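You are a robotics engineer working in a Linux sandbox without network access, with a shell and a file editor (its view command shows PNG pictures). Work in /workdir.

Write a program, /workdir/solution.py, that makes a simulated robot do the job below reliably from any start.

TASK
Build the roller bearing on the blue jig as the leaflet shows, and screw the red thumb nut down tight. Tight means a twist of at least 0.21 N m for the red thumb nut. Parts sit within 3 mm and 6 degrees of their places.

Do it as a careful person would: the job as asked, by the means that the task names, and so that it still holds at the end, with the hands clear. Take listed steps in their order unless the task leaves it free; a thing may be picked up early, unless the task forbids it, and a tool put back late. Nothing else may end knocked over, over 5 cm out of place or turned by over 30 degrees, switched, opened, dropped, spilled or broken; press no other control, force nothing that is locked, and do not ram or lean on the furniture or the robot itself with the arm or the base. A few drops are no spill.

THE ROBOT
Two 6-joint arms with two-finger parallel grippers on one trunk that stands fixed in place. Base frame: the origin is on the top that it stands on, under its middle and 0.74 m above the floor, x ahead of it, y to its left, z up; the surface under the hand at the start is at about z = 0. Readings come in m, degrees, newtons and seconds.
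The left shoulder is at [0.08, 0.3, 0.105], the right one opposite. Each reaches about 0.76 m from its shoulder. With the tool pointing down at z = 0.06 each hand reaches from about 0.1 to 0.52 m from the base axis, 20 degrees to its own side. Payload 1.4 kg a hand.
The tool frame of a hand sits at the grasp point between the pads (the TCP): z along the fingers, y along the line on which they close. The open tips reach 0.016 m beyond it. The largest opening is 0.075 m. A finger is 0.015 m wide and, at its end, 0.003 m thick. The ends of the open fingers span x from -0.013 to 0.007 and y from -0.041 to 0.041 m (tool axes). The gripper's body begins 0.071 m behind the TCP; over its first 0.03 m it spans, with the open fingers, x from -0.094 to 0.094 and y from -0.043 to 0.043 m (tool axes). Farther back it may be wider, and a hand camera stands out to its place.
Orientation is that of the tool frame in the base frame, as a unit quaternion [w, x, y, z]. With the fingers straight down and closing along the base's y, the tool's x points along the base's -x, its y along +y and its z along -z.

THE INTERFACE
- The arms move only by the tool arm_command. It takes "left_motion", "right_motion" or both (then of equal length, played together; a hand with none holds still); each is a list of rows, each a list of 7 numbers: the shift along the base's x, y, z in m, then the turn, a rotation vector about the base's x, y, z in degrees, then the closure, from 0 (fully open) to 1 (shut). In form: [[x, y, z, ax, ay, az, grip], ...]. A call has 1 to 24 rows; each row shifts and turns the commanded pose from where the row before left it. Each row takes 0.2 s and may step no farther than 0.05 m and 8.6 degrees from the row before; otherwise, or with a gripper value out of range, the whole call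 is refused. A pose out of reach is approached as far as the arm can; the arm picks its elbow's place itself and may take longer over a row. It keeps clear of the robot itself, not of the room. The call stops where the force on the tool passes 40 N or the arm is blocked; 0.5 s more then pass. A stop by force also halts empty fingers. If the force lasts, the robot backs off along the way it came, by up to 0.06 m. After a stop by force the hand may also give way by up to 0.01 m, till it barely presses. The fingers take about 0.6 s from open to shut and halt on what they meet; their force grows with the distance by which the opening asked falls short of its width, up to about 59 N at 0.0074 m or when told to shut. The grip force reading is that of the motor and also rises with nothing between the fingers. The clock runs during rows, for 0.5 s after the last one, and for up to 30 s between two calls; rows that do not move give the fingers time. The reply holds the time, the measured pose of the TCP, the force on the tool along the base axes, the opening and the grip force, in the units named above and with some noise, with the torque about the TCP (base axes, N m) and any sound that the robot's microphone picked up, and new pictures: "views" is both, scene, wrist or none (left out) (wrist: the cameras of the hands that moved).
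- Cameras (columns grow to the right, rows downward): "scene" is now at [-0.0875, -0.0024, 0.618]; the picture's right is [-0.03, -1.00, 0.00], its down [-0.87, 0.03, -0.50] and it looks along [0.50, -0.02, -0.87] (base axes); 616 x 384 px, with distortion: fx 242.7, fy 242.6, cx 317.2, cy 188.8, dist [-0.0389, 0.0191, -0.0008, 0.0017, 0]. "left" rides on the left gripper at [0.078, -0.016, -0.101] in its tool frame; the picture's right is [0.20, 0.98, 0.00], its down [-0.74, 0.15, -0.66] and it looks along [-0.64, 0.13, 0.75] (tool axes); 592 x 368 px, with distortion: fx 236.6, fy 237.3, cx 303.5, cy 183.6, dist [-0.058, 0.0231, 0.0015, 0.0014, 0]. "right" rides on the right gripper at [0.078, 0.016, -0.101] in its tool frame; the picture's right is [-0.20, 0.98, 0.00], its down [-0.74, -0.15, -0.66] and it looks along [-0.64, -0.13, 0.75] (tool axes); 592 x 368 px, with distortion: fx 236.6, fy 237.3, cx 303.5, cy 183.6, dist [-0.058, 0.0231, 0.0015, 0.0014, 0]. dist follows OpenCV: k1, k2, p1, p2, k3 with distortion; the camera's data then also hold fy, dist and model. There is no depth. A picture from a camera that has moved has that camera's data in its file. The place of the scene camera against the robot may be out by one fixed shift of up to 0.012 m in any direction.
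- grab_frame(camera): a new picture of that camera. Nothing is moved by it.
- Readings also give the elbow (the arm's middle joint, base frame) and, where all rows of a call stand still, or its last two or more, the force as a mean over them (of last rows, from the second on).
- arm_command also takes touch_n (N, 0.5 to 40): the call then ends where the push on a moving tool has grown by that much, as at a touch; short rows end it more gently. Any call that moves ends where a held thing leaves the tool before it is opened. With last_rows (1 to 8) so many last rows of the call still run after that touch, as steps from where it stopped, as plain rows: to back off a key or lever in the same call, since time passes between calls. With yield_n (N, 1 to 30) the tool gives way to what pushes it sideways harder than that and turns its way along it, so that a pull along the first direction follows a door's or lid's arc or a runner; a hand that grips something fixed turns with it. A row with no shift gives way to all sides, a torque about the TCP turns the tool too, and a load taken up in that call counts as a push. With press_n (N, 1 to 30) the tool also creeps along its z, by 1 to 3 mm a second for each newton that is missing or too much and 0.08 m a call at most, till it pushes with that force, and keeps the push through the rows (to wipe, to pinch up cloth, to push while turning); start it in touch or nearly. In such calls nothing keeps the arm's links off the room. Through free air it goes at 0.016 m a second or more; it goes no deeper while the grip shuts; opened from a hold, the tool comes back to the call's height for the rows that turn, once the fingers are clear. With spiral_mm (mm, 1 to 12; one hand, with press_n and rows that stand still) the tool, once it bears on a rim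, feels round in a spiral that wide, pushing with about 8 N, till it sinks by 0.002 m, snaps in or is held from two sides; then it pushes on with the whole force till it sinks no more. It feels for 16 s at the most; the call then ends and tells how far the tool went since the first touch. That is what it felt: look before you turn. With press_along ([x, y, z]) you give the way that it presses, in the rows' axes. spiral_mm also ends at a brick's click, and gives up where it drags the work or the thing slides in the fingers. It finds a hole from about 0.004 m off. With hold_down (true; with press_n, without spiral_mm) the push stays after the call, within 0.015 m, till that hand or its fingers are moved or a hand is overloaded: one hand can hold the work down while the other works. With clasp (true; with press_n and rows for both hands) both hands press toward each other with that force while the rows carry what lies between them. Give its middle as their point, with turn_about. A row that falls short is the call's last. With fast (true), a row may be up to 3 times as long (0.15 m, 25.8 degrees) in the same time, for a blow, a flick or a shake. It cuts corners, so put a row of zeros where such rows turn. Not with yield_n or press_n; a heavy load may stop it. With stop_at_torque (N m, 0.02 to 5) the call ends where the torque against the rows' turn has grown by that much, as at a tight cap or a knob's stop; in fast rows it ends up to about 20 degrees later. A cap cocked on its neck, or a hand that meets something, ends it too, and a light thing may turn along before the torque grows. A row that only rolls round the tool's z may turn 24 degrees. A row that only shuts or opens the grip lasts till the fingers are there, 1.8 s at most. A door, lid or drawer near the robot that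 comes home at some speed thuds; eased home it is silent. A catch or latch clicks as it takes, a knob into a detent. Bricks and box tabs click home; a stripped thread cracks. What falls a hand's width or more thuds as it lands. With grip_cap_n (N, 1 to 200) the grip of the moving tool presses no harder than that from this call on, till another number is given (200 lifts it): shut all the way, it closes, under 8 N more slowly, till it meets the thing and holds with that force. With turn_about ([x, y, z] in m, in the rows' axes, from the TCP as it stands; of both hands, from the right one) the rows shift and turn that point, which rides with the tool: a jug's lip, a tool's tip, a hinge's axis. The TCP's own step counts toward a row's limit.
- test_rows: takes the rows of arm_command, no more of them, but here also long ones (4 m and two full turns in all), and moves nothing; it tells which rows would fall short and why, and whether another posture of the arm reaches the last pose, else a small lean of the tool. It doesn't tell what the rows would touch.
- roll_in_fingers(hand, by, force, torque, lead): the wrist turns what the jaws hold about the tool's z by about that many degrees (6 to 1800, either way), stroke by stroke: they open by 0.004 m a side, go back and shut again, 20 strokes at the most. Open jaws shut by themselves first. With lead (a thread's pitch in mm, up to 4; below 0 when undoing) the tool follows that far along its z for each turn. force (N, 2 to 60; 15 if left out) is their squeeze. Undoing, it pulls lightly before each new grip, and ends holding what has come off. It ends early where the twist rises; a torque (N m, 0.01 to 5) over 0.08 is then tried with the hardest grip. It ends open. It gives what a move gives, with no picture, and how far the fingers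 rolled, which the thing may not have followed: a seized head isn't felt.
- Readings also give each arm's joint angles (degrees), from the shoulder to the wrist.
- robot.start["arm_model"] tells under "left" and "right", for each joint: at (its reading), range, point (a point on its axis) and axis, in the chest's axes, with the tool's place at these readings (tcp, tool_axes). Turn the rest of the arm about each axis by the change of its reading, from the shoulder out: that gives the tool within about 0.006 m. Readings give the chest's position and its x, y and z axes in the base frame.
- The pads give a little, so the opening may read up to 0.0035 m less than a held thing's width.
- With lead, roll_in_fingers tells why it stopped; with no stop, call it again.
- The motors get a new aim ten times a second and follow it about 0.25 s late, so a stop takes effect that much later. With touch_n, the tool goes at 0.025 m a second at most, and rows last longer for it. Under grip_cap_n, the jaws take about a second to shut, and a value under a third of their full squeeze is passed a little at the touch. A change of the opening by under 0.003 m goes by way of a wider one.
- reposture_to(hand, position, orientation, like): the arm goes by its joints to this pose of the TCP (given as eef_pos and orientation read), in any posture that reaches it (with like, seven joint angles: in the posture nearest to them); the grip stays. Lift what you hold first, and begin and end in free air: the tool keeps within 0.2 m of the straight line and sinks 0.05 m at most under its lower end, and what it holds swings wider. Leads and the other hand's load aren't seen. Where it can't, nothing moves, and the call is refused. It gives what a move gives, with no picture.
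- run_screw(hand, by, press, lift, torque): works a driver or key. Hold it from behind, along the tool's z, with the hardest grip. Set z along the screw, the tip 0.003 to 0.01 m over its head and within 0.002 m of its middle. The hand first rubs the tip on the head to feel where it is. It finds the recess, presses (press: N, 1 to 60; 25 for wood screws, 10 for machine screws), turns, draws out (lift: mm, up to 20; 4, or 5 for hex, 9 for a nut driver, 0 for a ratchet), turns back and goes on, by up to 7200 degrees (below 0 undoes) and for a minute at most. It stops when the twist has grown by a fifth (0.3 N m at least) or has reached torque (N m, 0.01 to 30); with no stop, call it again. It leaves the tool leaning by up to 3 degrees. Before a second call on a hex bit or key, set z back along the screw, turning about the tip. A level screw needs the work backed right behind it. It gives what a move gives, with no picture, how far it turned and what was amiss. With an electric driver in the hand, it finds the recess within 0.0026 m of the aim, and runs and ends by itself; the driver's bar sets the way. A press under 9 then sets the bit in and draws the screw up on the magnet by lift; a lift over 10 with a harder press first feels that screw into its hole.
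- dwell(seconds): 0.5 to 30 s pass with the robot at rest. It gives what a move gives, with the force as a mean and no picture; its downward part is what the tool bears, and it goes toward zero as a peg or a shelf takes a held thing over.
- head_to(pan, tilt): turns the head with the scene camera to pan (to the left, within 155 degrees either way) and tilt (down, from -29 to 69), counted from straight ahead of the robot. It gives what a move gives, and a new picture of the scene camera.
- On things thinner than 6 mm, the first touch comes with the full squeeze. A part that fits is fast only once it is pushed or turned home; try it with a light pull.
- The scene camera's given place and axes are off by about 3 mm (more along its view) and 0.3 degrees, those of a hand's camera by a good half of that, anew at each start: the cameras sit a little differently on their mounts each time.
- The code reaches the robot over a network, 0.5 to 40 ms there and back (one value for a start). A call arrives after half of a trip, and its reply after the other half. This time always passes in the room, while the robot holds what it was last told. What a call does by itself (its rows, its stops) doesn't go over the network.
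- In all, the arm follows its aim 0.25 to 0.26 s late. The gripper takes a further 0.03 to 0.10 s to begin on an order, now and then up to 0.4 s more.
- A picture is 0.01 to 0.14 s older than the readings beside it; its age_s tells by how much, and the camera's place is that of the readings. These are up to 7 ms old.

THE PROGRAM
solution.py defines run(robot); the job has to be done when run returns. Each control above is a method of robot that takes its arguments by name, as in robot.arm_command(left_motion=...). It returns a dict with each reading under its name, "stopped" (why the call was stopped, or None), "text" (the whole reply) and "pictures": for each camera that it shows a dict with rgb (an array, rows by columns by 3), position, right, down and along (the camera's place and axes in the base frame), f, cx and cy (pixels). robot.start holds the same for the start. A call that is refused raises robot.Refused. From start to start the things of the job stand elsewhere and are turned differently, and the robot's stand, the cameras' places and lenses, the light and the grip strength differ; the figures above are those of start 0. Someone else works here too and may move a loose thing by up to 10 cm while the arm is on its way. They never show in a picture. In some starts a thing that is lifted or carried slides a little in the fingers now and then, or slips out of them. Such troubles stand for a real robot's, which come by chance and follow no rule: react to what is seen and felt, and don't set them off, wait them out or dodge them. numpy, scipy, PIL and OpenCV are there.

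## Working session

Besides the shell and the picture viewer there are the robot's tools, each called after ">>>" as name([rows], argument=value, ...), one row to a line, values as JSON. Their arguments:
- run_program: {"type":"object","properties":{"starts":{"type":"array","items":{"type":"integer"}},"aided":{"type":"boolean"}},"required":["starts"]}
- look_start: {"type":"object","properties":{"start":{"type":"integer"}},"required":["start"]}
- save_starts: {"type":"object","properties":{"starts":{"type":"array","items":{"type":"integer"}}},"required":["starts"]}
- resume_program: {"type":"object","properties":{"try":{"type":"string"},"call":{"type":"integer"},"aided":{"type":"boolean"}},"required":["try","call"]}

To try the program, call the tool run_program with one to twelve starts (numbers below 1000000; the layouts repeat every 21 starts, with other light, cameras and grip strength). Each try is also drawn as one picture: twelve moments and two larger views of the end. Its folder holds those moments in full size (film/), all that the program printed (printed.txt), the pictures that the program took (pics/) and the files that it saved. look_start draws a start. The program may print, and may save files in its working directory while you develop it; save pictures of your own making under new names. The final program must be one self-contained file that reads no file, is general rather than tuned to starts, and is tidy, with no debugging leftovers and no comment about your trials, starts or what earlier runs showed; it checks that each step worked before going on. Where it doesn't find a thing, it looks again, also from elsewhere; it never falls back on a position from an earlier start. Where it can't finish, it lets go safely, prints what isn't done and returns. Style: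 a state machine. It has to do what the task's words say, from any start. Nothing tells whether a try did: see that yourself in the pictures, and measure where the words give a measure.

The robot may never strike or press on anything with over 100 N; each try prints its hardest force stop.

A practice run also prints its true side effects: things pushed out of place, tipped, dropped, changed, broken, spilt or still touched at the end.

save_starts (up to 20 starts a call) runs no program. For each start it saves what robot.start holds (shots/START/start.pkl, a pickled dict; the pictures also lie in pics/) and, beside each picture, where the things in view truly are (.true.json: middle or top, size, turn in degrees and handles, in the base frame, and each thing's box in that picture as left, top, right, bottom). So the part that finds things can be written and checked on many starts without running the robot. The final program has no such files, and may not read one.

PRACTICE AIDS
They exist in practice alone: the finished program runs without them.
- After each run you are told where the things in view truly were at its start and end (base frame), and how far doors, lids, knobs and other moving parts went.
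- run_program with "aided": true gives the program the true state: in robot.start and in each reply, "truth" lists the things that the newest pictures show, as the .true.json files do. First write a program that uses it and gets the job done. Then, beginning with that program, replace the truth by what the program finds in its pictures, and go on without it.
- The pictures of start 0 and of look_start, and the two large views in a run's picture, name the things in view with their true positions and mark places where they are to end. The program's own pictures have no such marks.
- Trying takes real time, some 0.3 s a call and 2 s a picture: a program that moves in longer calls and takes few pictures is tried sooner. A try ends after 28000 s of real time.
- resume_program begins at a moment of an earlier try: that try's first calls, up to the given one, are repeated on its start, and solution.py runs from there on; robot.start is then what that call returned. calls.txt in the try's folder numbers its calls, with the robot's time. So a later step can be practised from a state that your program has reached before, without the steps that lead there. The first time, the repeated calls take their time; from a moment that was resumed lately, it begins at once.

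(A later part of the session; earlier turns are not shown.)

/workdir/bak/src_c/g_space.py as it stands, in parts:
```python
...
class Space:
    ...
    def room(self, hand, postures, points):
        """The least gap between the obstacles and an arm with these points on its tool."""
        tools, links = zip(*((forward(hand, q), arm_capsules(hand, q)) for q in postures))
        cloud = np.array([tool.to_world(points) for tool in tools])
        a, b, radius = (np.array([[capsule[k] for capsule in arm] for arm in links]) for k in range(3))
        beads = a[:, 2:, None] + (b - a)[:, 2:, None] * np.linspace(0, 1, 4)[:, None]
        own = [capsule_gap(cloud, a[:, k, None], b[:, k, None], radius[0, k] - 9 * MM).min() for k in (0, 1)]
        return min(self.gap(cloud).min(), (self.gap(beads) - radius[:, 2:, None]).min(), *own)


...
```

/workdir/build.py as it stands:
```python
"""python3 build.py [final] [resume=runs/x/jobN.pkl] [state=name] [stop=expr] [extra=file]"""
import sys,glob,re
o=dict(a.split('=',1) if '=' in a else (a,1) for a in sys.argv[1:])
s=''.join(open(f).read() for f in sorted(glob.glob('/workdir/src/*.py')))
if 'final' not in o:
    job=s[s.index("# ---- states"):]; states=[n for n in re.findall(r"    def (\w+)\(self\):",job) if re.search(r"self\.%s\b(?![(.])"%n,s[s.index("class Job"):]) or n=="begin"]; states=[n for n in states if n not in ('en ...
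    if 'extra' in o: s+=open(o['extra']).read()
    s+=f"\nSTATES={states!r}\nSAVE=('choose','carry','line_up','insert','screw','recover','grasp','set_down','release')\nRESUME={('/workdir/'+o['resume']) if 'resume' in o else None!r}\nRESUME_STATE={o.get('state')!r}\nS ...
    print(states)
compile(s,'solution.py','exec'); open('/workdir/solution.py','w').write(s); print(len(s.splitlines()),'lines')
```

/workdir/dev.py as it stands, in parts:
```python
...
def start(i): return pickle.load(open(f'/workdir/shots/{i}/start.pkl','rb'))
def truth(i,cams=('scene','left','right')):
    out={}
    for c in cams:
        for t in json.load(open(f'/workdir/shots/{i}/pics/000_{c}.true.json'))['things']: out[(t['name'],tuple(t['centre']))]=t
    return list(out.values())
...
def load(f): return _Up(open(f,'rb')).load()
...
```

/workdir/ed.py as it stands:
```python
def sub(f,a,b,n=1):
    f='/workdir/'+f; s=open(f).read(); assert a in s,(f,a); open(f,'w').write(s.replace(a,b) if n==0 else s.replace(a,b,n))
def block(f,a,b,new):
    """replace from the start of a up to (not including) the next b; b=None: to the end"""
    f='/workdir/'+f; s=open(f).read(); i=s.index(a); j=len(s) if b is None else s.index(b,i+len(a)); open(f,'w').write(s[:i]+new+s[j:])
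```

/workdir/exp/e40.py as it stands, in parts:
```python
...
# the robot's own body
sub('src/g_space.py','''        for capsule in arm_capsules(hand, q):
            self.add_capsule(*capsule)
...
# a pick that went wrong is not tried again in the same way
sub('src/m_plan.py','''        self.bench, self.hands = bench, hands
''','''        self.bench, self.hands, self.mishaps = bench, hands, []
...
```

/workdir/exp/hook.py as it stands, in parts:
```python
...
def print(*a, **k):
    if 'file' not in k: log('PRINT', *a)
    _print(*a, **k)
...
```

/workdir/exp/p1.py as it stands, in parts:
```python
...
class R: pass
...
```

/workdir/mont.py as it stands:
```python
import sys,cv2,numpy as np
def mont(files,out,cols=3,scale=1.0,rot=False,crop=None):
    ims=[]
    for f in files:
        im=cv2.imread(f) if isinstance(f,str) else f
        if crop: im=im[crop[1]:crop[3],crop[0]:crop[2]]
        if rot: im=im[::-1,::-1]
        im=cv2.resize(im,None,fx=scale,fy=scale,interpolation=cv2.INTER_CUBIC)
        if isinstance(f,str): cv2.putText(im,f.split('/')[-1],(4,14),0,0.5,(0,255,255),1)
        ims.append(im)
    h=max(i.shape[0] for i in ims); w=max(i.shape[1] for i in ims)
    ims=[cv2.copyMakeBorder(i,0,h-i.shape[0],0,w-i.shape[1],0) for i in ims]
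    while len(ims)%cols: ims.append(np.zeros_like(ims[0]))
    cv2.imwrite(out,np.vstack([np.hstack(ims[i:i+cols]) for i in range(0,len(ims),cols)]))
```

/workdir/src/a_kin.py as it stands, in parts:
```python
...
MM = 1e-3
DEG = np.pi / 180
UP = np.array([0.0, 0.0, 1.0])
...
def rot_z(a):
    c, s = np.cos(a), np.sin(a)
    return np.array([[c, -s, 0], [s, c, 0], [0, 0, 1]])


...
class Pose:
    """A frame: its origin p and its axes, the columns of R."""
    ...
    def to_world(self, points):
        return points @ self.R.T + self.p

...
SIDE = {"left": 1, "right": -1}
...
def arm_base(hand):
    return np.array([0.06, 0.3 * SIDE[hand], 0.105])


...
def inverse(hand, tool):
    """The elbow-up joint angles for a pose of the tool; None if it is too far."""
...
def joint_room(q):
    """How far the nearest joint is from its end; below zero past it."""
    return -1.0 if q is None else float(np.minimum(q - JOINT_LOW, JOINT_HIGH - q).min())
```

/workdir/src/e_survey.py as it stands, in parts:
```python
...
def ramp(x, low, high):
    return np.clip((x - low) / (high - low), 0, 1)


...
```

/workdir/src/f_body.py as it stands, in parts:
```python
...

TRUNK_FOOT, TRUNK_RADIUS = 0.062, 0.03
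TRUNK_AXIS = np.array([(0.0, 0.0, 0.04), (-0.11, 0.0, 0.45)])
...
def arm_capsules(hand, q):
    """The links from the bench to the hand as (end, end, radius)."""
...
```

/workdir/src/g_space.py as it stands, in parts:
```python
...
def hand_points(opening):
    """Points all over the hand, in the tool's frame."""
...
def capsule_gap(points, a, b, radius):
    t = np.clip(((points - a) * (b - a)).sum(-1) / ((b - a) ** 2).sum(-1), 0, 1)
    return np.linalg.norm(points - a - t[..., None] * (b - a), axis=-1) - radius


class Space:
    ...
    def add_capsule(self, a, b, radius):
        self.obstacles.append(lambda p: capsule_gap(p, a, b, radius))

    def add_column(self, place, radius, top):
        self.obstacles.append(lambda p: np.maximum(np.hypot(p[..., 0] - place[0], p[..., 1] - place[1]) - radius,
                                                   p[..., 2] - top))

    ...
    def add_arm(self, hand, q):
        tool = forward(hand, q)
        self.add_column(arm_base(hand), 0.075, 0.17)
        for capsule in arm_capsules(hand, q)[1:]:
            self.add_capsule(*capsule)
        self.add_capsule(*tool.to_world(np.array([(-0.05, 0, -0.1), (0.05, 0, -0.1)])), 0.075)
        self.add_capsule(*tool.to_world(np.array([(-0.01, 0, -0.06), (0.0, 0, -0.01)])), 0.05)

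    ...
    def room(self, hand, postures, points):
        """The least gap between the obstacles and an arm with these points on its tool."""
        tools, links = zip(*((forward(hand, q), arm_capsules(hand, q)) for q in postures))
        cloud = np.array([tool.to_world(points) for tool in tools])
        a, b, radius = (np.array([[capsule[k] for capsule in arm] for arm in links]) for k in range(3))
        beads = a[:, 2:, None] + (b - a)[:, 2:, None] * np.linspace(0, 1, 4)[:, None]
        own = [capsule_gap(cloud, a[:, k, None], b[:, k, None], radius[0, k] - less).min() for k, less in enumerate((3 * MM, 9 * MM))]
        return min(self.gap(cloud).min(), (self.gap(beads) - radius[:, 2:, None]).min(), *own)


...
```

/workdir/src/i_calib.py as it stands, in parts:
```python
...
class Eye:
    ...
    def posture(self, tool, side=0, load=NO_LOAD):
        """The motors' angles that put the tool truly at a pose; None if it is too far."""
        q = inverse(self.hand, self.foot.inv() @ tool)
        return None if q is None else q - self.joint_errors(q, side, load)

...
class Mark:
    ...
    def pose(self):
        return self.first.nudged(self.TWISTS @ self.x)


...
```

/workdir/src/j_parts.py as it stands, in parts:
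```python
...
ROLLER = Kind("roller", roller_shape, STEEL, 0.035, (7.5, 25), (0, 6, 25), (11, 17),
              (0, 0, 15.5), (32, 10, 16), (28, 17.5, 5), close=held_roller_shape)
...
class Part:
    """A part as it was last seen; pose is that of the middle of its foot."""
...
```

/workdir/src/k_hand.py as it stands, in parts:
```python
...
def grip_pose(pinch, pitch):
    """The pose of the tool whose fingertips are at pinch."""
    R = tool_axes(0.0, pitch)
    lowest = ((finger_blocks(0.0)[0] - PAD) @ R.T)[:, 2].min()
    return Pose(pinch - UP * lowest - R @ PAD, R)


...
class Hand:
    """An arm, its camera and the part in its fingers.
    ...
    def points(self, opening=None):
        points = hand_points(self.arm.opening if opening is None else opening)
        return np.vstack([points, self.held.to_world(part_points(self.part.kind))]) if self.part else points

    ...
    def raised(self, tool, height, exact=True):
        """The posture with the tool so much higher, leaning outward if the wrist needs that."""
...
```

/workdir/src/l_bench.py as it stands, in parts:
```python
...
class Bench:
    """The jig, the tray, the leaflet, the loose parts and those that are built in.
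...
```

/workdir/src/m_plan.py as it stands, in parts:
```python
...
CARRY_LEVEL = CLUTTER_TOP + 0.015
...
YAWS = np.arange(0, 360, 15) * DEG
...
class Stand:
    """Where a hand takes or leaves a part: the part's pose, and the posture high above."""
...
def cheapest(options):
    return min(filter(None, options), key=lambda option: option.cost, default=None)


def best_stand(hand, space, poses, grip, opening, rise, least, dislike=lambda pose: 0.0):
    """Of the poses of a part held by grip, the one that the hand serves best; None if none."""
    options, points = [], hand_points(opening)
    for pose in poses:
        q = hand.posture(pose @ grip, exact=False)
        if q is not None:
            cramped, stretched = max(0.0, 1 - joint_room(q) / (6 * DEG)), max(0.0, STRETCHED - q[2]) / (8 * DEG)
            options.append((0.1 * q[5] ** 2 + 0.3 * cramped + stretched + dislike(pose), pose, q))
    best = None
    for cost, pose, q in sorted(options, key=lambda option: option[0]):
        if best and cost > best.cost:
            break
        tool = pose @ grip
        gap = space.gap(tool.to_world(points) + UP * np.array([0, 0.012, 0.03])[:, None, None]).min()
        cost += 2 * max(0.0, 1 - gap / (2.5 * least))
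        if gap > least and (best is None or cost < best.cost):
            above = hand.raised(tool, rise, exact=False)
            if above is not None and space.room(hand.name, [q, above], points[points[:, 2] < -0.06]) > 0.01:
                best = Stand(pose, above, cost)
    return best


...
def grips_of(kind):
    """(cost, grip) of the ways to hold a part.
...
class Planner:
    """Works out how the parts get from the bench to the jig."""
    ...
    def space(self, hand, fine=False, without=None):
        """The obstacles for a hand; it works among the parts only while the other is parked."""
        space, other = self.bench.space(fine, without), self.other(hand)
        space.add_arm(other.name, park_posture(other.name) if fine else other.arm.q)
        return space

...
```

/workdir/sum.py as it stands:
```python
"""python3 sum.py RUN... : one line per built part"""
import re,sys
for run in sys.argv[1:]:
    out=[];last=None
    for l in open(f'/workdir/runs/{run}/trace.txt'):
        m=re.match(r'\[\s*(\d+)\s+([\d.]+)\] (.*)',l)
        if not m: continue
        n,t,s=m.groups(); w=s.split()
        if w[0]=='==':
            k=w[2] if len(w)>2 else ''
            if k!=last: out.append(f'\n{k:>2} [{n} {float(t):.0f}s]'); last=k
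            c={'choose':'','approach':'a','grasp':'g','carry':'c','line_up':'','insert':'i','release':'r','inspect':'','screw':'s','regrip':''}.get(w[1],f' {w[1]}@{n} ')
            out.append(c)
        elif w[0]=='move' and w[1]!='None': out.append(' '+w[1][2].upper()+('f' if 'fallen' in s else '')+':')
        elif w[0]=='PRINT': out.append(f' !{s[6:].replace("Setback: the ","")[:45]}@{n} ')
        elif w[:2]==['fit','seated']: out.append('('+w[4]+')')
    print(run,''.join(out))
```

```bash
cd /workdir; (python3 exp/p1.py 0 1 2 3 4 5 6 7 8 9 10 > /tmp/p1a.txt 2>&1 &  python3 exp/p1.py 11 12 13 14 15 16 17 18 19 20 > /tmp/p1b.txt 2>&1; wait); cat /tmp/p1a.txt /tmp/p1b.txt
```

```text
0 S6,6 Li Lc Lr Lr Lr Lr Lr Lr Lr Rr Rr15 Rr Rr FAIL:roller[ 0.151 -0.265] Lo (a0) Lc (t[31]0) 18s
1 S6,6 Li Lc Lr Lr Lr Lr Lr Lr Lr-5 Lr-10 Rr22> Rr> Rr> Rr> Lr Lr Lr Lr Lo La (c0) (t[31]0) 12s
2 S2,6 Ri Rc Rr Rr Rr Rr Rr Rr Rr Rr Rr Rr Rr-30> Rr Rr22> Rr Ro Ra (c0) (t[31]0) 15s
3 S6,6 Li Lc Lr Lr Lr Lr Lr Lr Rr Rr Rr50> Rr> Rr> Rr> Lr Lr Lr Lr Lo (a0) Lc (t[31]0) 17s
4 S6,6 Li Lc Lr Lr Lr Lr Lr Lr Lr Lr Lr Lr Rr> Rr> Lr Lr Lo30> Lo La (c0) (t[31]0) 19s
5 S6,6 Li Lc Lr Lr Lr Lr Lr Lr Lr Lr Lr Lr-5 Rr-10 Rr> Lr Lo La (c0) (t[31]0) 13s
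6 S6,6 Li Lc Lr Lr Lr Lr Lr Lr Lr Lr Rr-5> Rr> Rr> Rr> Lr Lr Lr Lr Lo La (c0) (t[31]0) 15s
7 S6,6 Li Lc Lr Lr Lr Lr Lr Lr Rr> Rr> Rr30> Rr> Rr> Rr> Lr Lr Lr Lr Lr Lr Lo La (c0) (t[31]0) 17s
8 S6,6 Li50> Ri Rc Rr22 Rr Rr-10 Rr Rr22 Rr Rr Rr Rr22 Rr30> Rr Lr22> Lr> Rr Rr FAIL:outer ring[ 0.802 -0.09 ] FAIL:angle ring[0.748 0.12 ] (c0) (t[21]15) 12s
9 S6,6 Li Lc Lr Lr Lr Lr Lr Lr Lr Lr Lr-5 Lr-5 Rr30> Rr> Lr Lr Lo La (c0) (t[31]0) 12s
10 S6,6 (i0) Lc Lr Lr Lr Lr Lr Lr Lr Lr Lr Lr-10 Rr30> Rr> Lr Lr Lo La Lc (t[31]0) 11s
11 S6,6 Li Lc Lr Lr Lr Lr Lr Lr Lr Lr Rr> Rr> Rr> Rr-22> Lr Lr Lr Lr Lo La (c0) (t[31]0) 17s
12 S6,6 Li Lc Lr Lr Lr Lr Lr Lr-15 Rr> Rr> Rr> Rr-22> Rr> Rr> Lr Lr Lr Lr Lr Lr Lo La (c0) (t[31]0) 19s
13 S6,6 Li Lc Lr Lr Lr Lr Lr Lr Lr Lr Lr Lr Rr> Rr> Lr Lr Lo La (c0) (t[31]0) 14s
14 S6,6 Li30> Li Lc Lr Lr Lr Lr Lr Lr Lr Lr Lr Lr Lr Lr-5 Lo50> Lo La (c0) (t[31]0) 13s
15 S6,6 Li Lc Lr Lr Lr Lr Lr Lr Lr Lr Lr Lr Rr-10 Rr> Lr Lo La (c0) (t[31]0) 10s
16 S6,6 Li Lc Lr Lr Lr Lr Lr Lr Lr-5 Rr Rr10 Rr Rr Rr30> Lr Lo La (c0) (t[31]0) 15s
17 S6,6 Li Lc Lr Lr Lr Lr Lr Lr Lr Lr Lr-5 Rr> Rr> Rr> Lr Lr Lr Lo La (c0) (t[31]0) 16s
18 S6,6 Li Lc Lr Lr Lr Lr Lr Lr Lr Lr-5 Rr> Rr> Rr> Rr> Lr Lr Lr Lr Lo La (c0) (t[31]0) 15s
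19 S6,6 Li Lc Lr Lr Lr Lr Lr Lr Lr Lr Lr-30> Lr Rr> Rr15> Rr> Lr Lr Lr Lo (a0) Rc> Lc (t[31]0) 20s
20 S6,6 Li Lc Lr Lr Lr Lr Lr Lr Rr Rr Rr10 Rr Rr Rr Lo La (c0) (t[31]0) 16s
```

```bash
cd /workdir; python3 - <<'EOF'
from dev import *
for i in (8,29):
    print(i,[(t['name'][:12],t['centre']) for t in truth(i)])
mont(['shots/8/pics/000_scene.png','shots/29/pics/000_scene.png'],'v/a.png',1,1.6)
for pitch in (0,30,50,60,70,80,90):
    r=[r for r in np.arange(0.3,0.85,0.002) if joint_room(inverse('right',Pose(arm_base('right')*[1,1,0]+[r,0,0],np.eye(3))@grip_pose(UP*0.012,pitch*DEG)))>0]
    t=grip_pose(UP*0.012,pitch*DEG); print(pitch,r[-1] if r else None,'lowest body',t.to_world(hand_points(0.03))[88:,2].min(), inverse('right',Pose(arm_base('right')*[1,1,0]+[r[-1],0,0],np.eye(3))@t)/DEG)
EOF
```

```text
8 [('bearing roll', [0.573, -0.084, 0.013]), ('bearing roll', [0.359, -0.223, 0.013]), ('bearing roll', [0.528, 0.066, 0.013]), ('bearing roll', [0.084, -0.027, 0.013]), ('bearing roll', [0.213, 0.132, 0.013]), ('bearing roll', [0.465, 0.163, 0.013]), ('bearing roll', [0.315, -0.24, 0.013]), ('bearing roll', [0.34, -0.183, 0.013]), ('bearing roll', [0.375, -0.161, 0.013]), ('bearing roll', [0.168, -0.229, 0.013]), ('bearing roll', [0.214, -0.253, 0.013]), ('bearing roll', [0.472, -0.2, 0.013]), ('ribbed inner', [0.626, 0.06, 0.016]), ('brass cage', [0.543, -0.209, 0.013]), ('wide outer r', [0.802, -0.09, 0.018]), ('thin angle r', [0.748, 0.12, 0.007])]
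29 [('bearing roll', [0.573, -0.084, 0.013]), ('bearing roll', [0.359, -0.223, 0.013]), ('bearing roll', [0.528, 0.066, 0.013]), ('bearing roll', [0.084, -0.027, 0.013]), ('bearing roll', [0.213, 0.132, 0.013]), ('bearing roll', [0.465, 0.163, 0.013]), ('bearing roll', [0.315, -0.24, 0.013]), ('bearing roll', [0.34, -0.183, 0.013]), ('bearing roll', [0.375, -0.161, 0.013]), ('bearing roll', [0.168, -0.229, 0.013]), ('bearing roll', [0.214, -0.253, 0.013]), ('bearing roll', [0.472, -0.2, 0.013]), ('ribbed inner', [0.626, 0.06, 0.016]), ('brass cage', [0.543, -0.209, 0.013]), ('wide outer r', [0.802, -0.09, 0.018]), ('thin angle r', [0.748, 0.12, 0.007])]
0 0.46000000000000013 lowest body 0.012 [  0.      63.2918 -59.8414  86.5496   0.      -0.    ]
30 0.5980000000000003 lowest body 0.012 [  0.      67.5251 -66.0036  58.4785   0.      -0.    ]
50 0.6860000000000004 lowest body 0.0050850044540430295 [  0.      72.1154 -65.024   32.9086   0.      -0.    ]
60 0.7240000000000004 lowest body -0.017692286340599463 [  0.      76.5007 -66.6215  20.1207   0.      -0.    ]
70 0.7540000000000004 lowest body -0.039567392039804694 [  0.      80.8821 -67.1168   6.2347   0.      -0.    ]
80 0.7740000000000005 lowest body -0.059875648626239925 [  0.      84.8772 -65.9441  -8.9331   0.      -0.    ]
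90 0.7840000000000005 lowest body -0.0775 [  0.      90.0849 -66.7141 -23.3707   0.      -0.    ]
```

View /workdir/v/a.png

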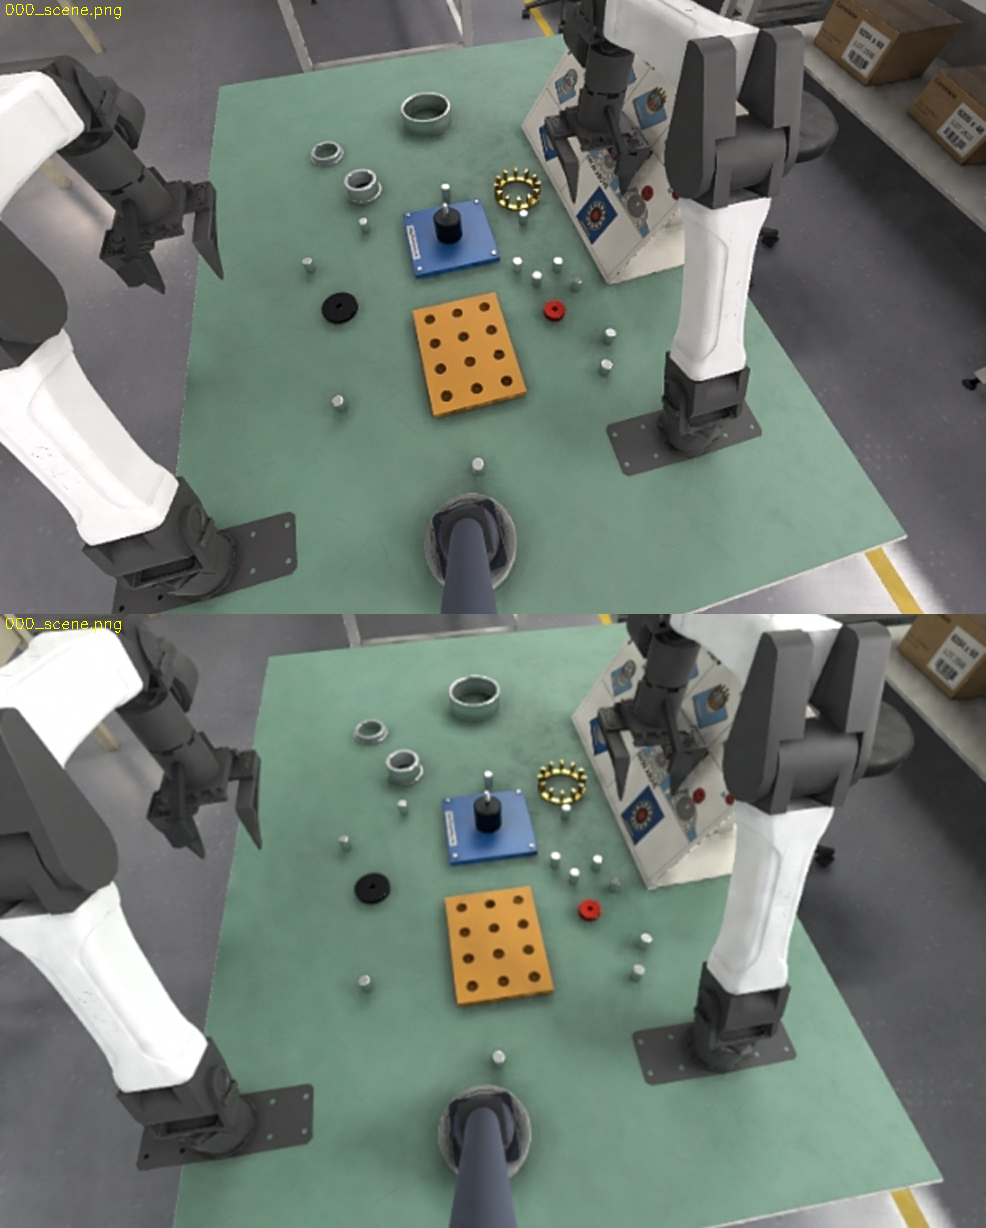

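```bash
cd /workdir; cat > exp/e41.py <<'EOF'
from ed import *
sub('src/g_space.py','''        self.add_column(arm_base(hand), 0.075, 0.17)
        for capsule in arm_capsules(hand, q)[1:]:
''','''        self.add_capsule(arm_base(hand) + UP * 0.01, arm_base(hand) + UP * 0.015, SHOULDER_ROOM)
        for capsule in arm_capsules(hand, q):
''')
sub('src/f_body.py','''TRUNK_FOOT, TRUNK_RADIUS = 0.062, 0.03''','''TRUNK_FOOT, TRUNK_RADIUS, SHOULDER_ROOM = 0.062, 0.03, 0.075''')
EOF
python3 -c "exec(open('exp/e41.py').read())"; python3 exp/p1.py 0 | tail -8 & python3 exp/p1.py 3 2| tail -8; wait
```

```text
Lr 0.9986490369091967 [0.258 0.106 0.04 ] [-38.1565  46.5024 -41.9185  83.9226  -0.1388 -98.1583] [-40.4949   9.5883   4.1752  76.2365   0.     -25.4949]
Rr 0.24560627691492468 [0.2954 0.0423 0.04  ] [ 24.2477  28.8181 -13.0114  74.1934   0.      -5.7523] [ 49.5073  35.4367 -31.9998  86.5631   0.      79.5073]
Rr15 1.875032906569834 [0.2949 0.1063 0.04  ] [15.8525  3.3974 18.8085 52.7956 -0.2206  0.8234] [ 59.9659  45.0912 -49.3699  79.2787   0.0088  -0.0329]
Rr 0.7312803990355643 [0.2585 0.042  0.04  ] [-2.3091 -4.4977 27.587  66.9107  0.     -2.3091] [ 55.6685  35.4685 -32.2198  85.2554   0.11    40.6699]
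Rr 0.6155645271669243 [0.2445 0.0924 0.04  ] [  4.2452  49.2221 -46.8705  86.1549   0.1401  79.247 ] [ 70.2537  38.5245 -37.1624  84.1581  -0.4263 -64.763 ]
Lo 0.0008544135502568175 [0.2767 0.0742 0.042 ] [ 17.7455  36.5802 -26.1836  79.6034   0.       2.7455] [-55.4711  16.9697  -6.0027  79.033    0.       4.5289]
Lc 0.02171802978099614 [0.2767 0.0742 0.081 ] [-26.6813  39.7424 -27.3454  77.603    0.     -26.6813] [-46.0348  18.7208  -4.2712  75.5503   0.      -1.0348]
0 S6,6 Li Lc Lr Lr Lr Lr Lr Lr Lr Rr Rr15 Rr Rr FAIL:roller[ 0.151 -0.265] Lo (a0) Lc (t[31]0) 25s
3 S6,6 Li Lc Lr Lr Lr Lr Lr Lr Rr Rr Rr50> Rr> Rr> Rr> Lr Lr Lr Lr Lo (a0) Lc (t[31]0) 24s
2 S2,6 Ri Rc Rr Rr Rr Rr Rr Rr Rr Rr Rr Rr Rr-30> Rr Rr22> Rr Ro Ra (c0) (t[31]0) 14s
```

```bash
cd /workdir; cat > exp/p2.py <<'EOF'
exec(open('exp/p1.py').read().split('def sim')[0])
def why(i,place,kind=ROLLER):
    rb=R(); rb.start=start(i); hands=[Hand(rb,n) for n in SIDE]
    jig,tray,lf,T=pickle.load(open(f'shots/{i}/lay.pkl','rb'))
    b=Bench(jig,tray,lf,[h.eye for h in hands]); part=Part(kind,Pose([*place,0])); b.loose=[part]; pl=Planner(b,hands)
    for h in hands:
        sp=pl.space(h,True,part); P=hand_points(kind.widths[0]); rows=[]
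        for cost,grip in grips_of(kind):
            for yaw in YAWS:
                t=Pose(part.pose.p,rot_z(yaw))@grip; q=h.posture(t,False)
                if q is None: continue
                g=np.array([o(t.to_world(P)+UP*np.array([0,0.012,0.03])[:,None,None]).min() for o in sp.obstacles]); ab=h.raised(t,CARRY_LEVEL,False)
                room=sp.room(h.name,[q]+([ab] if ab is not None else []),P[P[:,2]<-0.06])
                rows.append((min(g.min()-0.003,room-0.01),round(np.arcsin(grip.R[0,2])/DEG),round(yaw/DEG),int(g.argmin()),round(g.min()*1e3),round(room*1e3),ab is not None,(q/DEG).round()))
        for r in sorted(rows,key=lambda r:-r[0])[:6]: print(h.name,*r[1:])
why(0,(0.151,-0.265))
EOF
python3 -c "exec(open('exp/p2.py').read())"
```

```text
left 50 225 5 -3 -3 True [-71.  53. -33.  43. -43.  53.]
left 50 240 5 -3 -3 True [-73.  44. -15.  22. -34.  35.]
left 40 225 8 -4 -4 True [-74.  61. -52.  59. -34.  54.]
left 50 255 8 -12 -12 True [-76.  39.  -5.  10. -22.  20.]
left 40 240 8 -17 -17 True [-75.  50. -32.  40. -27.  37.]
left 50 270 8 -26 -26 True [-79.  37.  -0.   4.  -9.   7.]
right -30 90 5 20 8 True [ 61.  -1.  51.  67. -14. -26.]
right -22 315 5 23 7 True [-14.  -9.  53.  65.  11.  29.]
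right -30 315 5 22 6 True [-17.  -0.  50.  67.  14.  25.]
right -22 90 5 21 5 True [ 57. -10.  54.  65. -12. -31.]
right -30 30 5 20 1 True [26.  8. 42. 70. -2. -3.]
right -30 300 5 24 1 True [-26.  -5.  54.  66.  16.  30.]
```

```bash
cd /workdir; cat > exp/e42.py <<'EOF'
from ed import *
sub('src/g_space.py','own = [capsule_gap(cloud, a[:, k, None], b[:, k, None], radius[0, k] - less).min() for k, less in enumerate((3 * MM, 9 * MM))]','own = [capsule_gap(cloud, a[:, k, None], b[:, k, None], radius[0, k] - 9 * MM).min() for k in (0, 1)]')
sub('src/m_plan.py','''            if above is not None and space.room(hand.name, [q, above], points[points[:, 2] < -0.06]) > 0.01:
                best = Stand(pose, above, cost)
''','''            room = 0.0 if above is None else space.room(hand.name, [q, above], points[points[:, 2] < -0.06])
            if room > 0.01:
                best = cheapest([best, Stand(pose, above, cost + 2 * ramp(room, 0.025, 0.01))])
''')
EOF
python3 -c "exec(open('exp/e42.py').read())"; python3 exp/p1.py 0 8 14 | tail -8 & python3 exp/p1.py 3 2 4| tail -8; wait; python3 build.py
```

```text
0 S6,6 Li Lc Lr Lr Lr Lr Lr Lr Lr Rr Rr15 Rr Rr FAIL:roller[ 0.151 -0.265] Lo (a0) Lc (t[31]0) 18s
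8 S6,6 Li40> Ri Rc Rr22 Rr Rr-10 Rr Rr22 Rr Rr Rr Rr22 Rr30> Rr Lr22> Lr> Rr Rr FAIL:outer ring[ 0.802 -0.09 ] FAIL:angle ring[0.748 0.12 ] (c0) (t[21]15) 13s
14 S6,6 Li30> Li Lc Lr Lr Lr Lr Lr Lr Lr Lr Lr Lr Lr-5 Lr-5 Lo40> Lo La (c0) (t[31]0) 10s
3 S6,6 Li Lc Lr Lr Lr Lr Lr Rr Rr Rr Rr50> Rr-15> Rr> Rr> Lr Lr Lr Lr Lo (a0) Lc (t[31]0) 19s
2 S2,6 Ri Rc Rr Rr Rr Rr Rr Rr Rr Rr Rr Rr Rr-30> Rr Rr22> Rr Ro Ra (c0) (t[31]0) 17s
4 S6,6 Li Lc Lr Lr Lr Lr Lr Lr Lr Lr Lr Lr Rr> Rr5> Lr Lr Lo30> Lo La (c0) (t[31]0) 11s
['begin', 'survey', 'search', 'choose', 'approach', 'grasp', 'set_down', 'carry', 'line_up', 'insert', 'screw', 'regrip', 'release', 'inspect', 'press', 'recover', 'finish', 'give_up']
2471 lines
```

```bash
cd /workdir; python3 -c "exec(open('exp/p2.py').read())"; python3 -c "
from dev import *
print([(t['name'][:9],t['centre'][:2]) for t in pickle.load(open('shots/0/lay.pkl','rb'))[3]])"
```

```text
left 50 225 5 -3 -3 True [-71.  53. -33.  43. -43.  53.]
left 50 240 5 -3 -3 True [-73.  44. -15.  22. -34.  35.]
left 40 225 8 -4 -4 True [-74.  61. -52.  59. -34.  54.]
left 50 255 8 -12 -12 True [-76.  39.  -5.  10. -22.  20.]
left 40 240 8 -17 -17 True [-75.  50. -32.  40. -27.  37.]
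left 50 270 8 -26 -26 True [-79.  37.  -0.   4.  -9.   7.]
right -30 90 5 20 8 True [ 61.  -1.  51.  67. -14. -26.]
right -22 315 5 23 7 True [-14.  -9.  53.  65.  11.  29.]
right -30 315 5 22 6 True [-17.  -0.  50.  67.  14.  25.]
right -22 90 5 21 5 True [ 57. -10.  54.  65. -12. -31.]
right -30 30 5 20 1 True [26.  8. 42. 70. -2. -3.]
right -30 300 5 24 1 True [-26.  -5.  54.  66.  16.  30.]
[('bearing r', [0.371, 0.034]), ('bearing r', [0.405, -0.027]), ('bearing r', [0.161, -0.002]), ('bearing r', [0.151, -0.265]), ('bearing r', [0.386, -0.158]), ('bearing r', [0.286, 0.178]), ('bearing r', [0.143, -0.141]), ('bearing r', [0.356, -0.216]), ('bearing r', [0.521, -0.222]), ('bearing r', [0.12, -0.034]), ('bearing r', [0.264, -0.31]), ('bearing r', [0.119, 0.108]), ('ribbed in', [0.157, 0.18]), ('brass cag', [0.299, 0.31]), ('wide oute', [0.414, 0.465]), ('clamp dis', [0.41, 0.102])]
```

```bash
cd /workdir; cat > exp/e43.py <<'EOF'
from ed import *
sub('src/g_space.py','radius[0, k] - 9 * MM).min() for k in (0, 1)]','radius[0, k] - 13 * MM).min() for k in (0, 1)]')
EOF
python3 -c "exec(open('exp/e43.py').read())"; python3 exp/p1.py 0 1 | tail -8 & python3 exp/p1.py 3 2 | tail -8; wait; python3 build.py
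```

```text
0 S6,6 Li Lc Lr Lr Lr Lr Lr Lr Lr Rr Rr15 Rr Rr Rr-22> Rr Lo (a0) Lc (t[31]0) 15s
1 S6,6 Li Lc Lr Lr Lr Lr Lr Lr Lr-5 Lr-10 Rr22> Rr> Rr> Rr> Lr Lr Lr Lr Lo La (c0) (t[31]0) 14s
3 S6,6 Li Lc Lr Lr Lr Lr Lr Rr Rr Rr Rr50> Rr-15> Rr> Rr> Lr Lr Lr Lr Lo (a0) Lc (t[31]0) 19s
2 S2,6 Ri Rc Rr Rr Rr Rr Rr Rr Rr Rr Rr Rr Rr-30> Rr Rr22> Rr Ro Ra (c0) (t[31]0) 16s
['begin', 'survey', 'search', 'choose', 'approach', 'grasp', 'set_down', 'carry', 'line_up', 'insert', 'screw', 'regrip', 'release', 'inspect', 'press', 'recover', 'finish', 'give_up']
2471 lines
```

>>> run_program(starts=[126,129], aided=true)

```text
start 126: the program ran to its end; ended at 968 s after 423 calls; force stops 0; side effects: none; picture: runs/032_start126/film.png
truly, at the start (base frame, m): bearing roller middle [0.371, 0.034, 0.013], turned -11.0 degrees; bearing roller middle [0.405, -0.027, 0.013], turned 166.0 degrees; bearing roller middle [0.161, -0.002, 0.013], turned 150.0 degrees; bearing roller middle [0.151, -0.265, 0.013], turned 159.0 degrees; bearing roller middle [0.386, -0.158, 0.013], turned 7.0 degrees; bearing roller middle [0.286, 0.178, 0.013], turned -119.0 degrees; bearing roller middle [0.143, -0.141, 0.013], turned 156.0 degrees; bearing roller middle [0.356, -0.216, 0.013], turned -36.0 degrees; bearing roller middle [0.521, -0.222, 0.013], turned 149.0 degrees; bearing roller middle [0.12, -0.034, 0.013], turned 118.0 degrees; bearing roller middle [0.264, -0.31, 0.013], turned -114.0 degrees; bearing roller middle [0.119, 0.108, 0.013], turned -142.0 degrees; ribbed inner ring middle [0.157, 0.18, 0.016], turned 170.0 degrees; brass cage middle [0.299, 0.31, 0.013], turned 5.0 degrees; wide outer ring middle [0.414, 0.465, 0.018], turned -38.0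 degrees; clamp disc middle [0.41, 0.102, 0.005], turned -79.0 degrees
truly, at the end (base frame, m): bearing roller middle [0.306, 0.071, 0.03], turned 20.0 degrees; bearing roller middle [0.25, 0.101, 0.03], turned -84.0 degrees; bearing roller middle [0.234, 0.068, 0.03], turned 77.0 degrees; bearing roller middle [0.237, 0.086, 0.03], turned -172.0 degrees; bearing roller middle [0.253, 0.038, 0.03], turned 98.0 degrees; bearing roller middle [0.271, 0.033, 0.03], turned -160.0 degrees; bearing roller middle [0.239, 0.05, 0.03], turned 53.0 degrees; bearing roller middle [0.286, 0.102, 0.03], turned 11.0 degrees; bearing roller middle [0.268, 0.107, 0.03], turned -107.0 degrees; bearing roller middle [0.289, 0.039, 0.03], turned -141.0 degrees; bearing roller middle [0.301, 0.09, 0.03], turned -52.0 degrees; ribbed inner ring middle [0.27, 0.07, 0.028], turned 126.0 degrees; brass cage middle [0.27, 0.07, 0.025], turned -58.0 degrees; wide outer ring middle [0.27, 0.07, 0.03], turned -119.0 degrees; thin angle ring middle [0.27, 0.07, 0.05], turned 39.0 degrees; clamp disc middle [0.27, 0.07, 0.062], turned -125.0 degrees
The bearing is built and the thumb nut is tight.
calls 423 built 18

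start 129: the program ran to its end; ended at 687 s after 313 calls; force stops 0; side effects: none; picture: runs/032_start129/film.png
truly, at the start (base frame, m): bearing roller middle [0.143, 0.238, 0.013], turned -41.0 degrees; bearing roller middle [0.423, -0.119, 0.013], turned 56.0 degrees; bearing roller middle [0.401, -0.163, 0.013], turned -143.0 degrees; bearing roller middle [0.141, 0.152, 0.013], turned 156.0 degrees; bearing roller middle [0.214, 0.091, 0.013], turned 160.0 degrees; bearing roller middle [0.364, -0.035, 0.013], turned 67.0 degrees; bearing roller middle [0.311, 0.199, 0.013], turned -110.0 degrees; bearing roller middle [0.086, -0.18, 0.013], turned -119.0 degrees; bearing roller middle [0.297, -0.288, 0.013], turned -60.0 degrees; bearing roller middle [0.144, -0.034, 0.013], turned -49.0 degrees; bearing roller middle [0.489, -0.243, 0.013], turned -142.0 degrees; bearing roller middle [0.123, -0.164, 0.013], turned -138.0 degrees; ribbed inner ring middle [0.449, 0.027, 0.016], turned 43.0 degrees; brass cage middle [0.238, 0.233, 0.013], turned 2.0 degrees; wide outer ring middle [0.309, 0.375, 0.018], turned -40.0 degrees; clamp disc middle [0.383, 0.23, 0.005], turned 159.0 degrees
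truly, at the end (base frame, m): bearing roller middle [0.143, 0.238, 0.013], turned -41.0 degrees; bearing roller middle [0.301, 0.102, 0.03], turned 114.0 degrees; bearing roller middle [0.338, 0.039, 0.03], turned -98.0 degrees; bearing roller middle [0.319, 0.107, 0.03], turned -88.0 degrees; bearing roller middle [0.283, 0.07, 0.03], turned 86.0 degrees; bearing roller middle [0.32, 0.034, 0.03], turned 113.0 degrees; bearing roller middle [0.335, 0.181, 0.007], turned -146.0 degrees; bearing roller middle [0.101, -0.178, 0.013], turned 162.0 degrees; bearing roller middle [0.288, 0.052, 0.03], turned -30.0 degrees; bearing roller middle [0.356, 0.071, 0.03], turned 12.0 degrees; bearing roller middle [0.337, 0.103, 0.03], turned 83.0 degrees; bearing roller middle [0.351, 0.089, 0.03], turned 12.0 degrees; ribbed inner ring middle [0.32, 0.07, 0.028], turned 133.0 degrees; brass cage middle [0.319, 0.071, 0.025], turned -59.0 degrees; wide outer ring middle [0.309, 0.375, 0.018], turned -40.0 degrees; clamp disc middle [0.383, 0.23, 0.005], turned 159.0 degrees
Setback: the left arm stopped: stopped in row 12 (left hand): the held thing left the tool; the commanded pose is now the measured one
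Setback: the right arm stopped: right hand out of reach, approached as far as the arm can
Setback: the right arm stopped: right hand out of reach, approached as far as the arm can
Setback: the left arm stopped: left hand out of reach, approached as far as the arm can
Setback: the left arm stopped: left hand out of reach, approached as far as the arm can
Setback: the left arm stopped: left hand out of reach, approached as far as the arm can
Setback: the left arm stopped: left hand out of reach, approached as far as the arm can
Setback: the left arm stopped: left hand out of reach, approached as far as the arm can
Setback: the left arm stopped: left hand out of reach, approached as far as the arm can
Setback: the left arm stopped: left hand out of reach, approached as far as the arm can
Setback: the left arm stopped: left hand out of reach, approached as far as the arm can
Setback: the left arm stopped: left hand out of reach, approached as far as the arm can
Setback: the left arm stopped: left hand out of reach, approached as far as the arm can
Setback: the left arm stopped: left hand out of reach, approached as far as the arm can
Setback: the left arm stopped: left hand out of reach, approached as far as the arm can
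Setback: the left arm stopped: left hand out of reach, approached as far as the arm can
Setback: the left arm stopped: left hand out of reach, approached as far as the arm can
Not done: roller, roller, roller, outer ring, angle ring, clamp disc, thumb nut
calls 313 built 11
```

```bash
cd /workdir; python3 sum.py 032_start126 032_start129 | cut -c1-700; tail -5 runs/032_start126/printed.txt; ls runs/032_start126 | grep -v "pkl"
```

```text
032_start126 
   [0 0s] begin@0 
 0 [0 0s] survey@0  L:agciir(0.84)
 1 [35 99s] L:agcir(0.95)
 2 [57 141s] L:agcir(0.85)
 3 [72 170s] L:agcir(0.75)
 4 [95 209s] L:agcir(0.92)
 5 [110 240s] L:agcir(1.00)
 6 [122 265s] L:agcir(1.00)
 7 [136 292s] L:agcir(0.96)
 8 [149 320s] L:agcir(0.96)
 9 [164 350s] R:agcir(0.67) press@192 
10 [195 435s] R:agcir(0.93)
11 [208 461s] R:agcir(0.96)
12 [224 492s] R:ag set_down@228  R:agcir(1.00)
13 [239 534s] R:ag set_down@244  R:agcir(0.75)
14 [257 580s] L:agciiiir(0.72)
15 [291 646s] L:agcir(0.83)
16 [307 677s] L:agcir(0.89)
17 [326 709s] R:agcissssssssssr(0.50) press@415 
18 [421 962s] finish@421  !The bearing is built and the thumb nut is tig@423 
032_start129 
   [0 0s] begin@0 
 0 [0 0s] survey@0  L:agcir(0.94)
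 1 [38 100s] L:agc !left arm stopped: stopped in row 12 (left han@42  recover@42 (0.00) press@44  L:agcir(0.94)
 2 [57 152s] L:agcir(0.81)
 3 [74 184s] L:agcir(1.00)
 4 [82 206s] L:agcir(1.00)
 5 [98 237s] L:agcir(0.95)
 6 [109 264s] R:ag set_down@128  R:ag set_down@142  R:ag set_down@156  R:ag set_down@163  R:ag set_down@177  R:ag !right arm stopped: right hand out of reach, a@182  recover@182  R:ag !right arm stopped: right hand out of reach, a@186  recover@186  L:agcir(1.00)
 7 [209 511s] L:agcir(1.00)
 8 [225 542s] L:agcir(1.00)
 9 [244 576s] L:agcir(1.00)
10 [264 609s] L:agcir(0.96)
11 [280 639s] L:ag set_down@283  !left arm stopped: left hand out of reach, app@284  recover@284  set_down@284  !left arm stopped: left hand out of reach, app@286  recover@286  set_down@286  !left arm stopped: left hand out of reach, app@288  recover@288  set_down@288  !left arm stopped: left hand out of reach, app@290  recover@290  set_down@290  !left arm stopped: left hand out of reach, app@292  recover@292  set_down@292  !left arm stopped: left hand out of reach, app@294  recover@294  set_down@294  !left arm stopped: left hand out of reach, app@296  recover@296  set_down@296  !left arm stopped: left hand out of reach, app@298  recover@298  set_down@298  !left arm stopped: left hand out of
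The bearing is built and the thumb nut is tight.
calls 423 built 18
calls.txt
film
film.png
pics
printed.txt
solution.py
trace.txt
```

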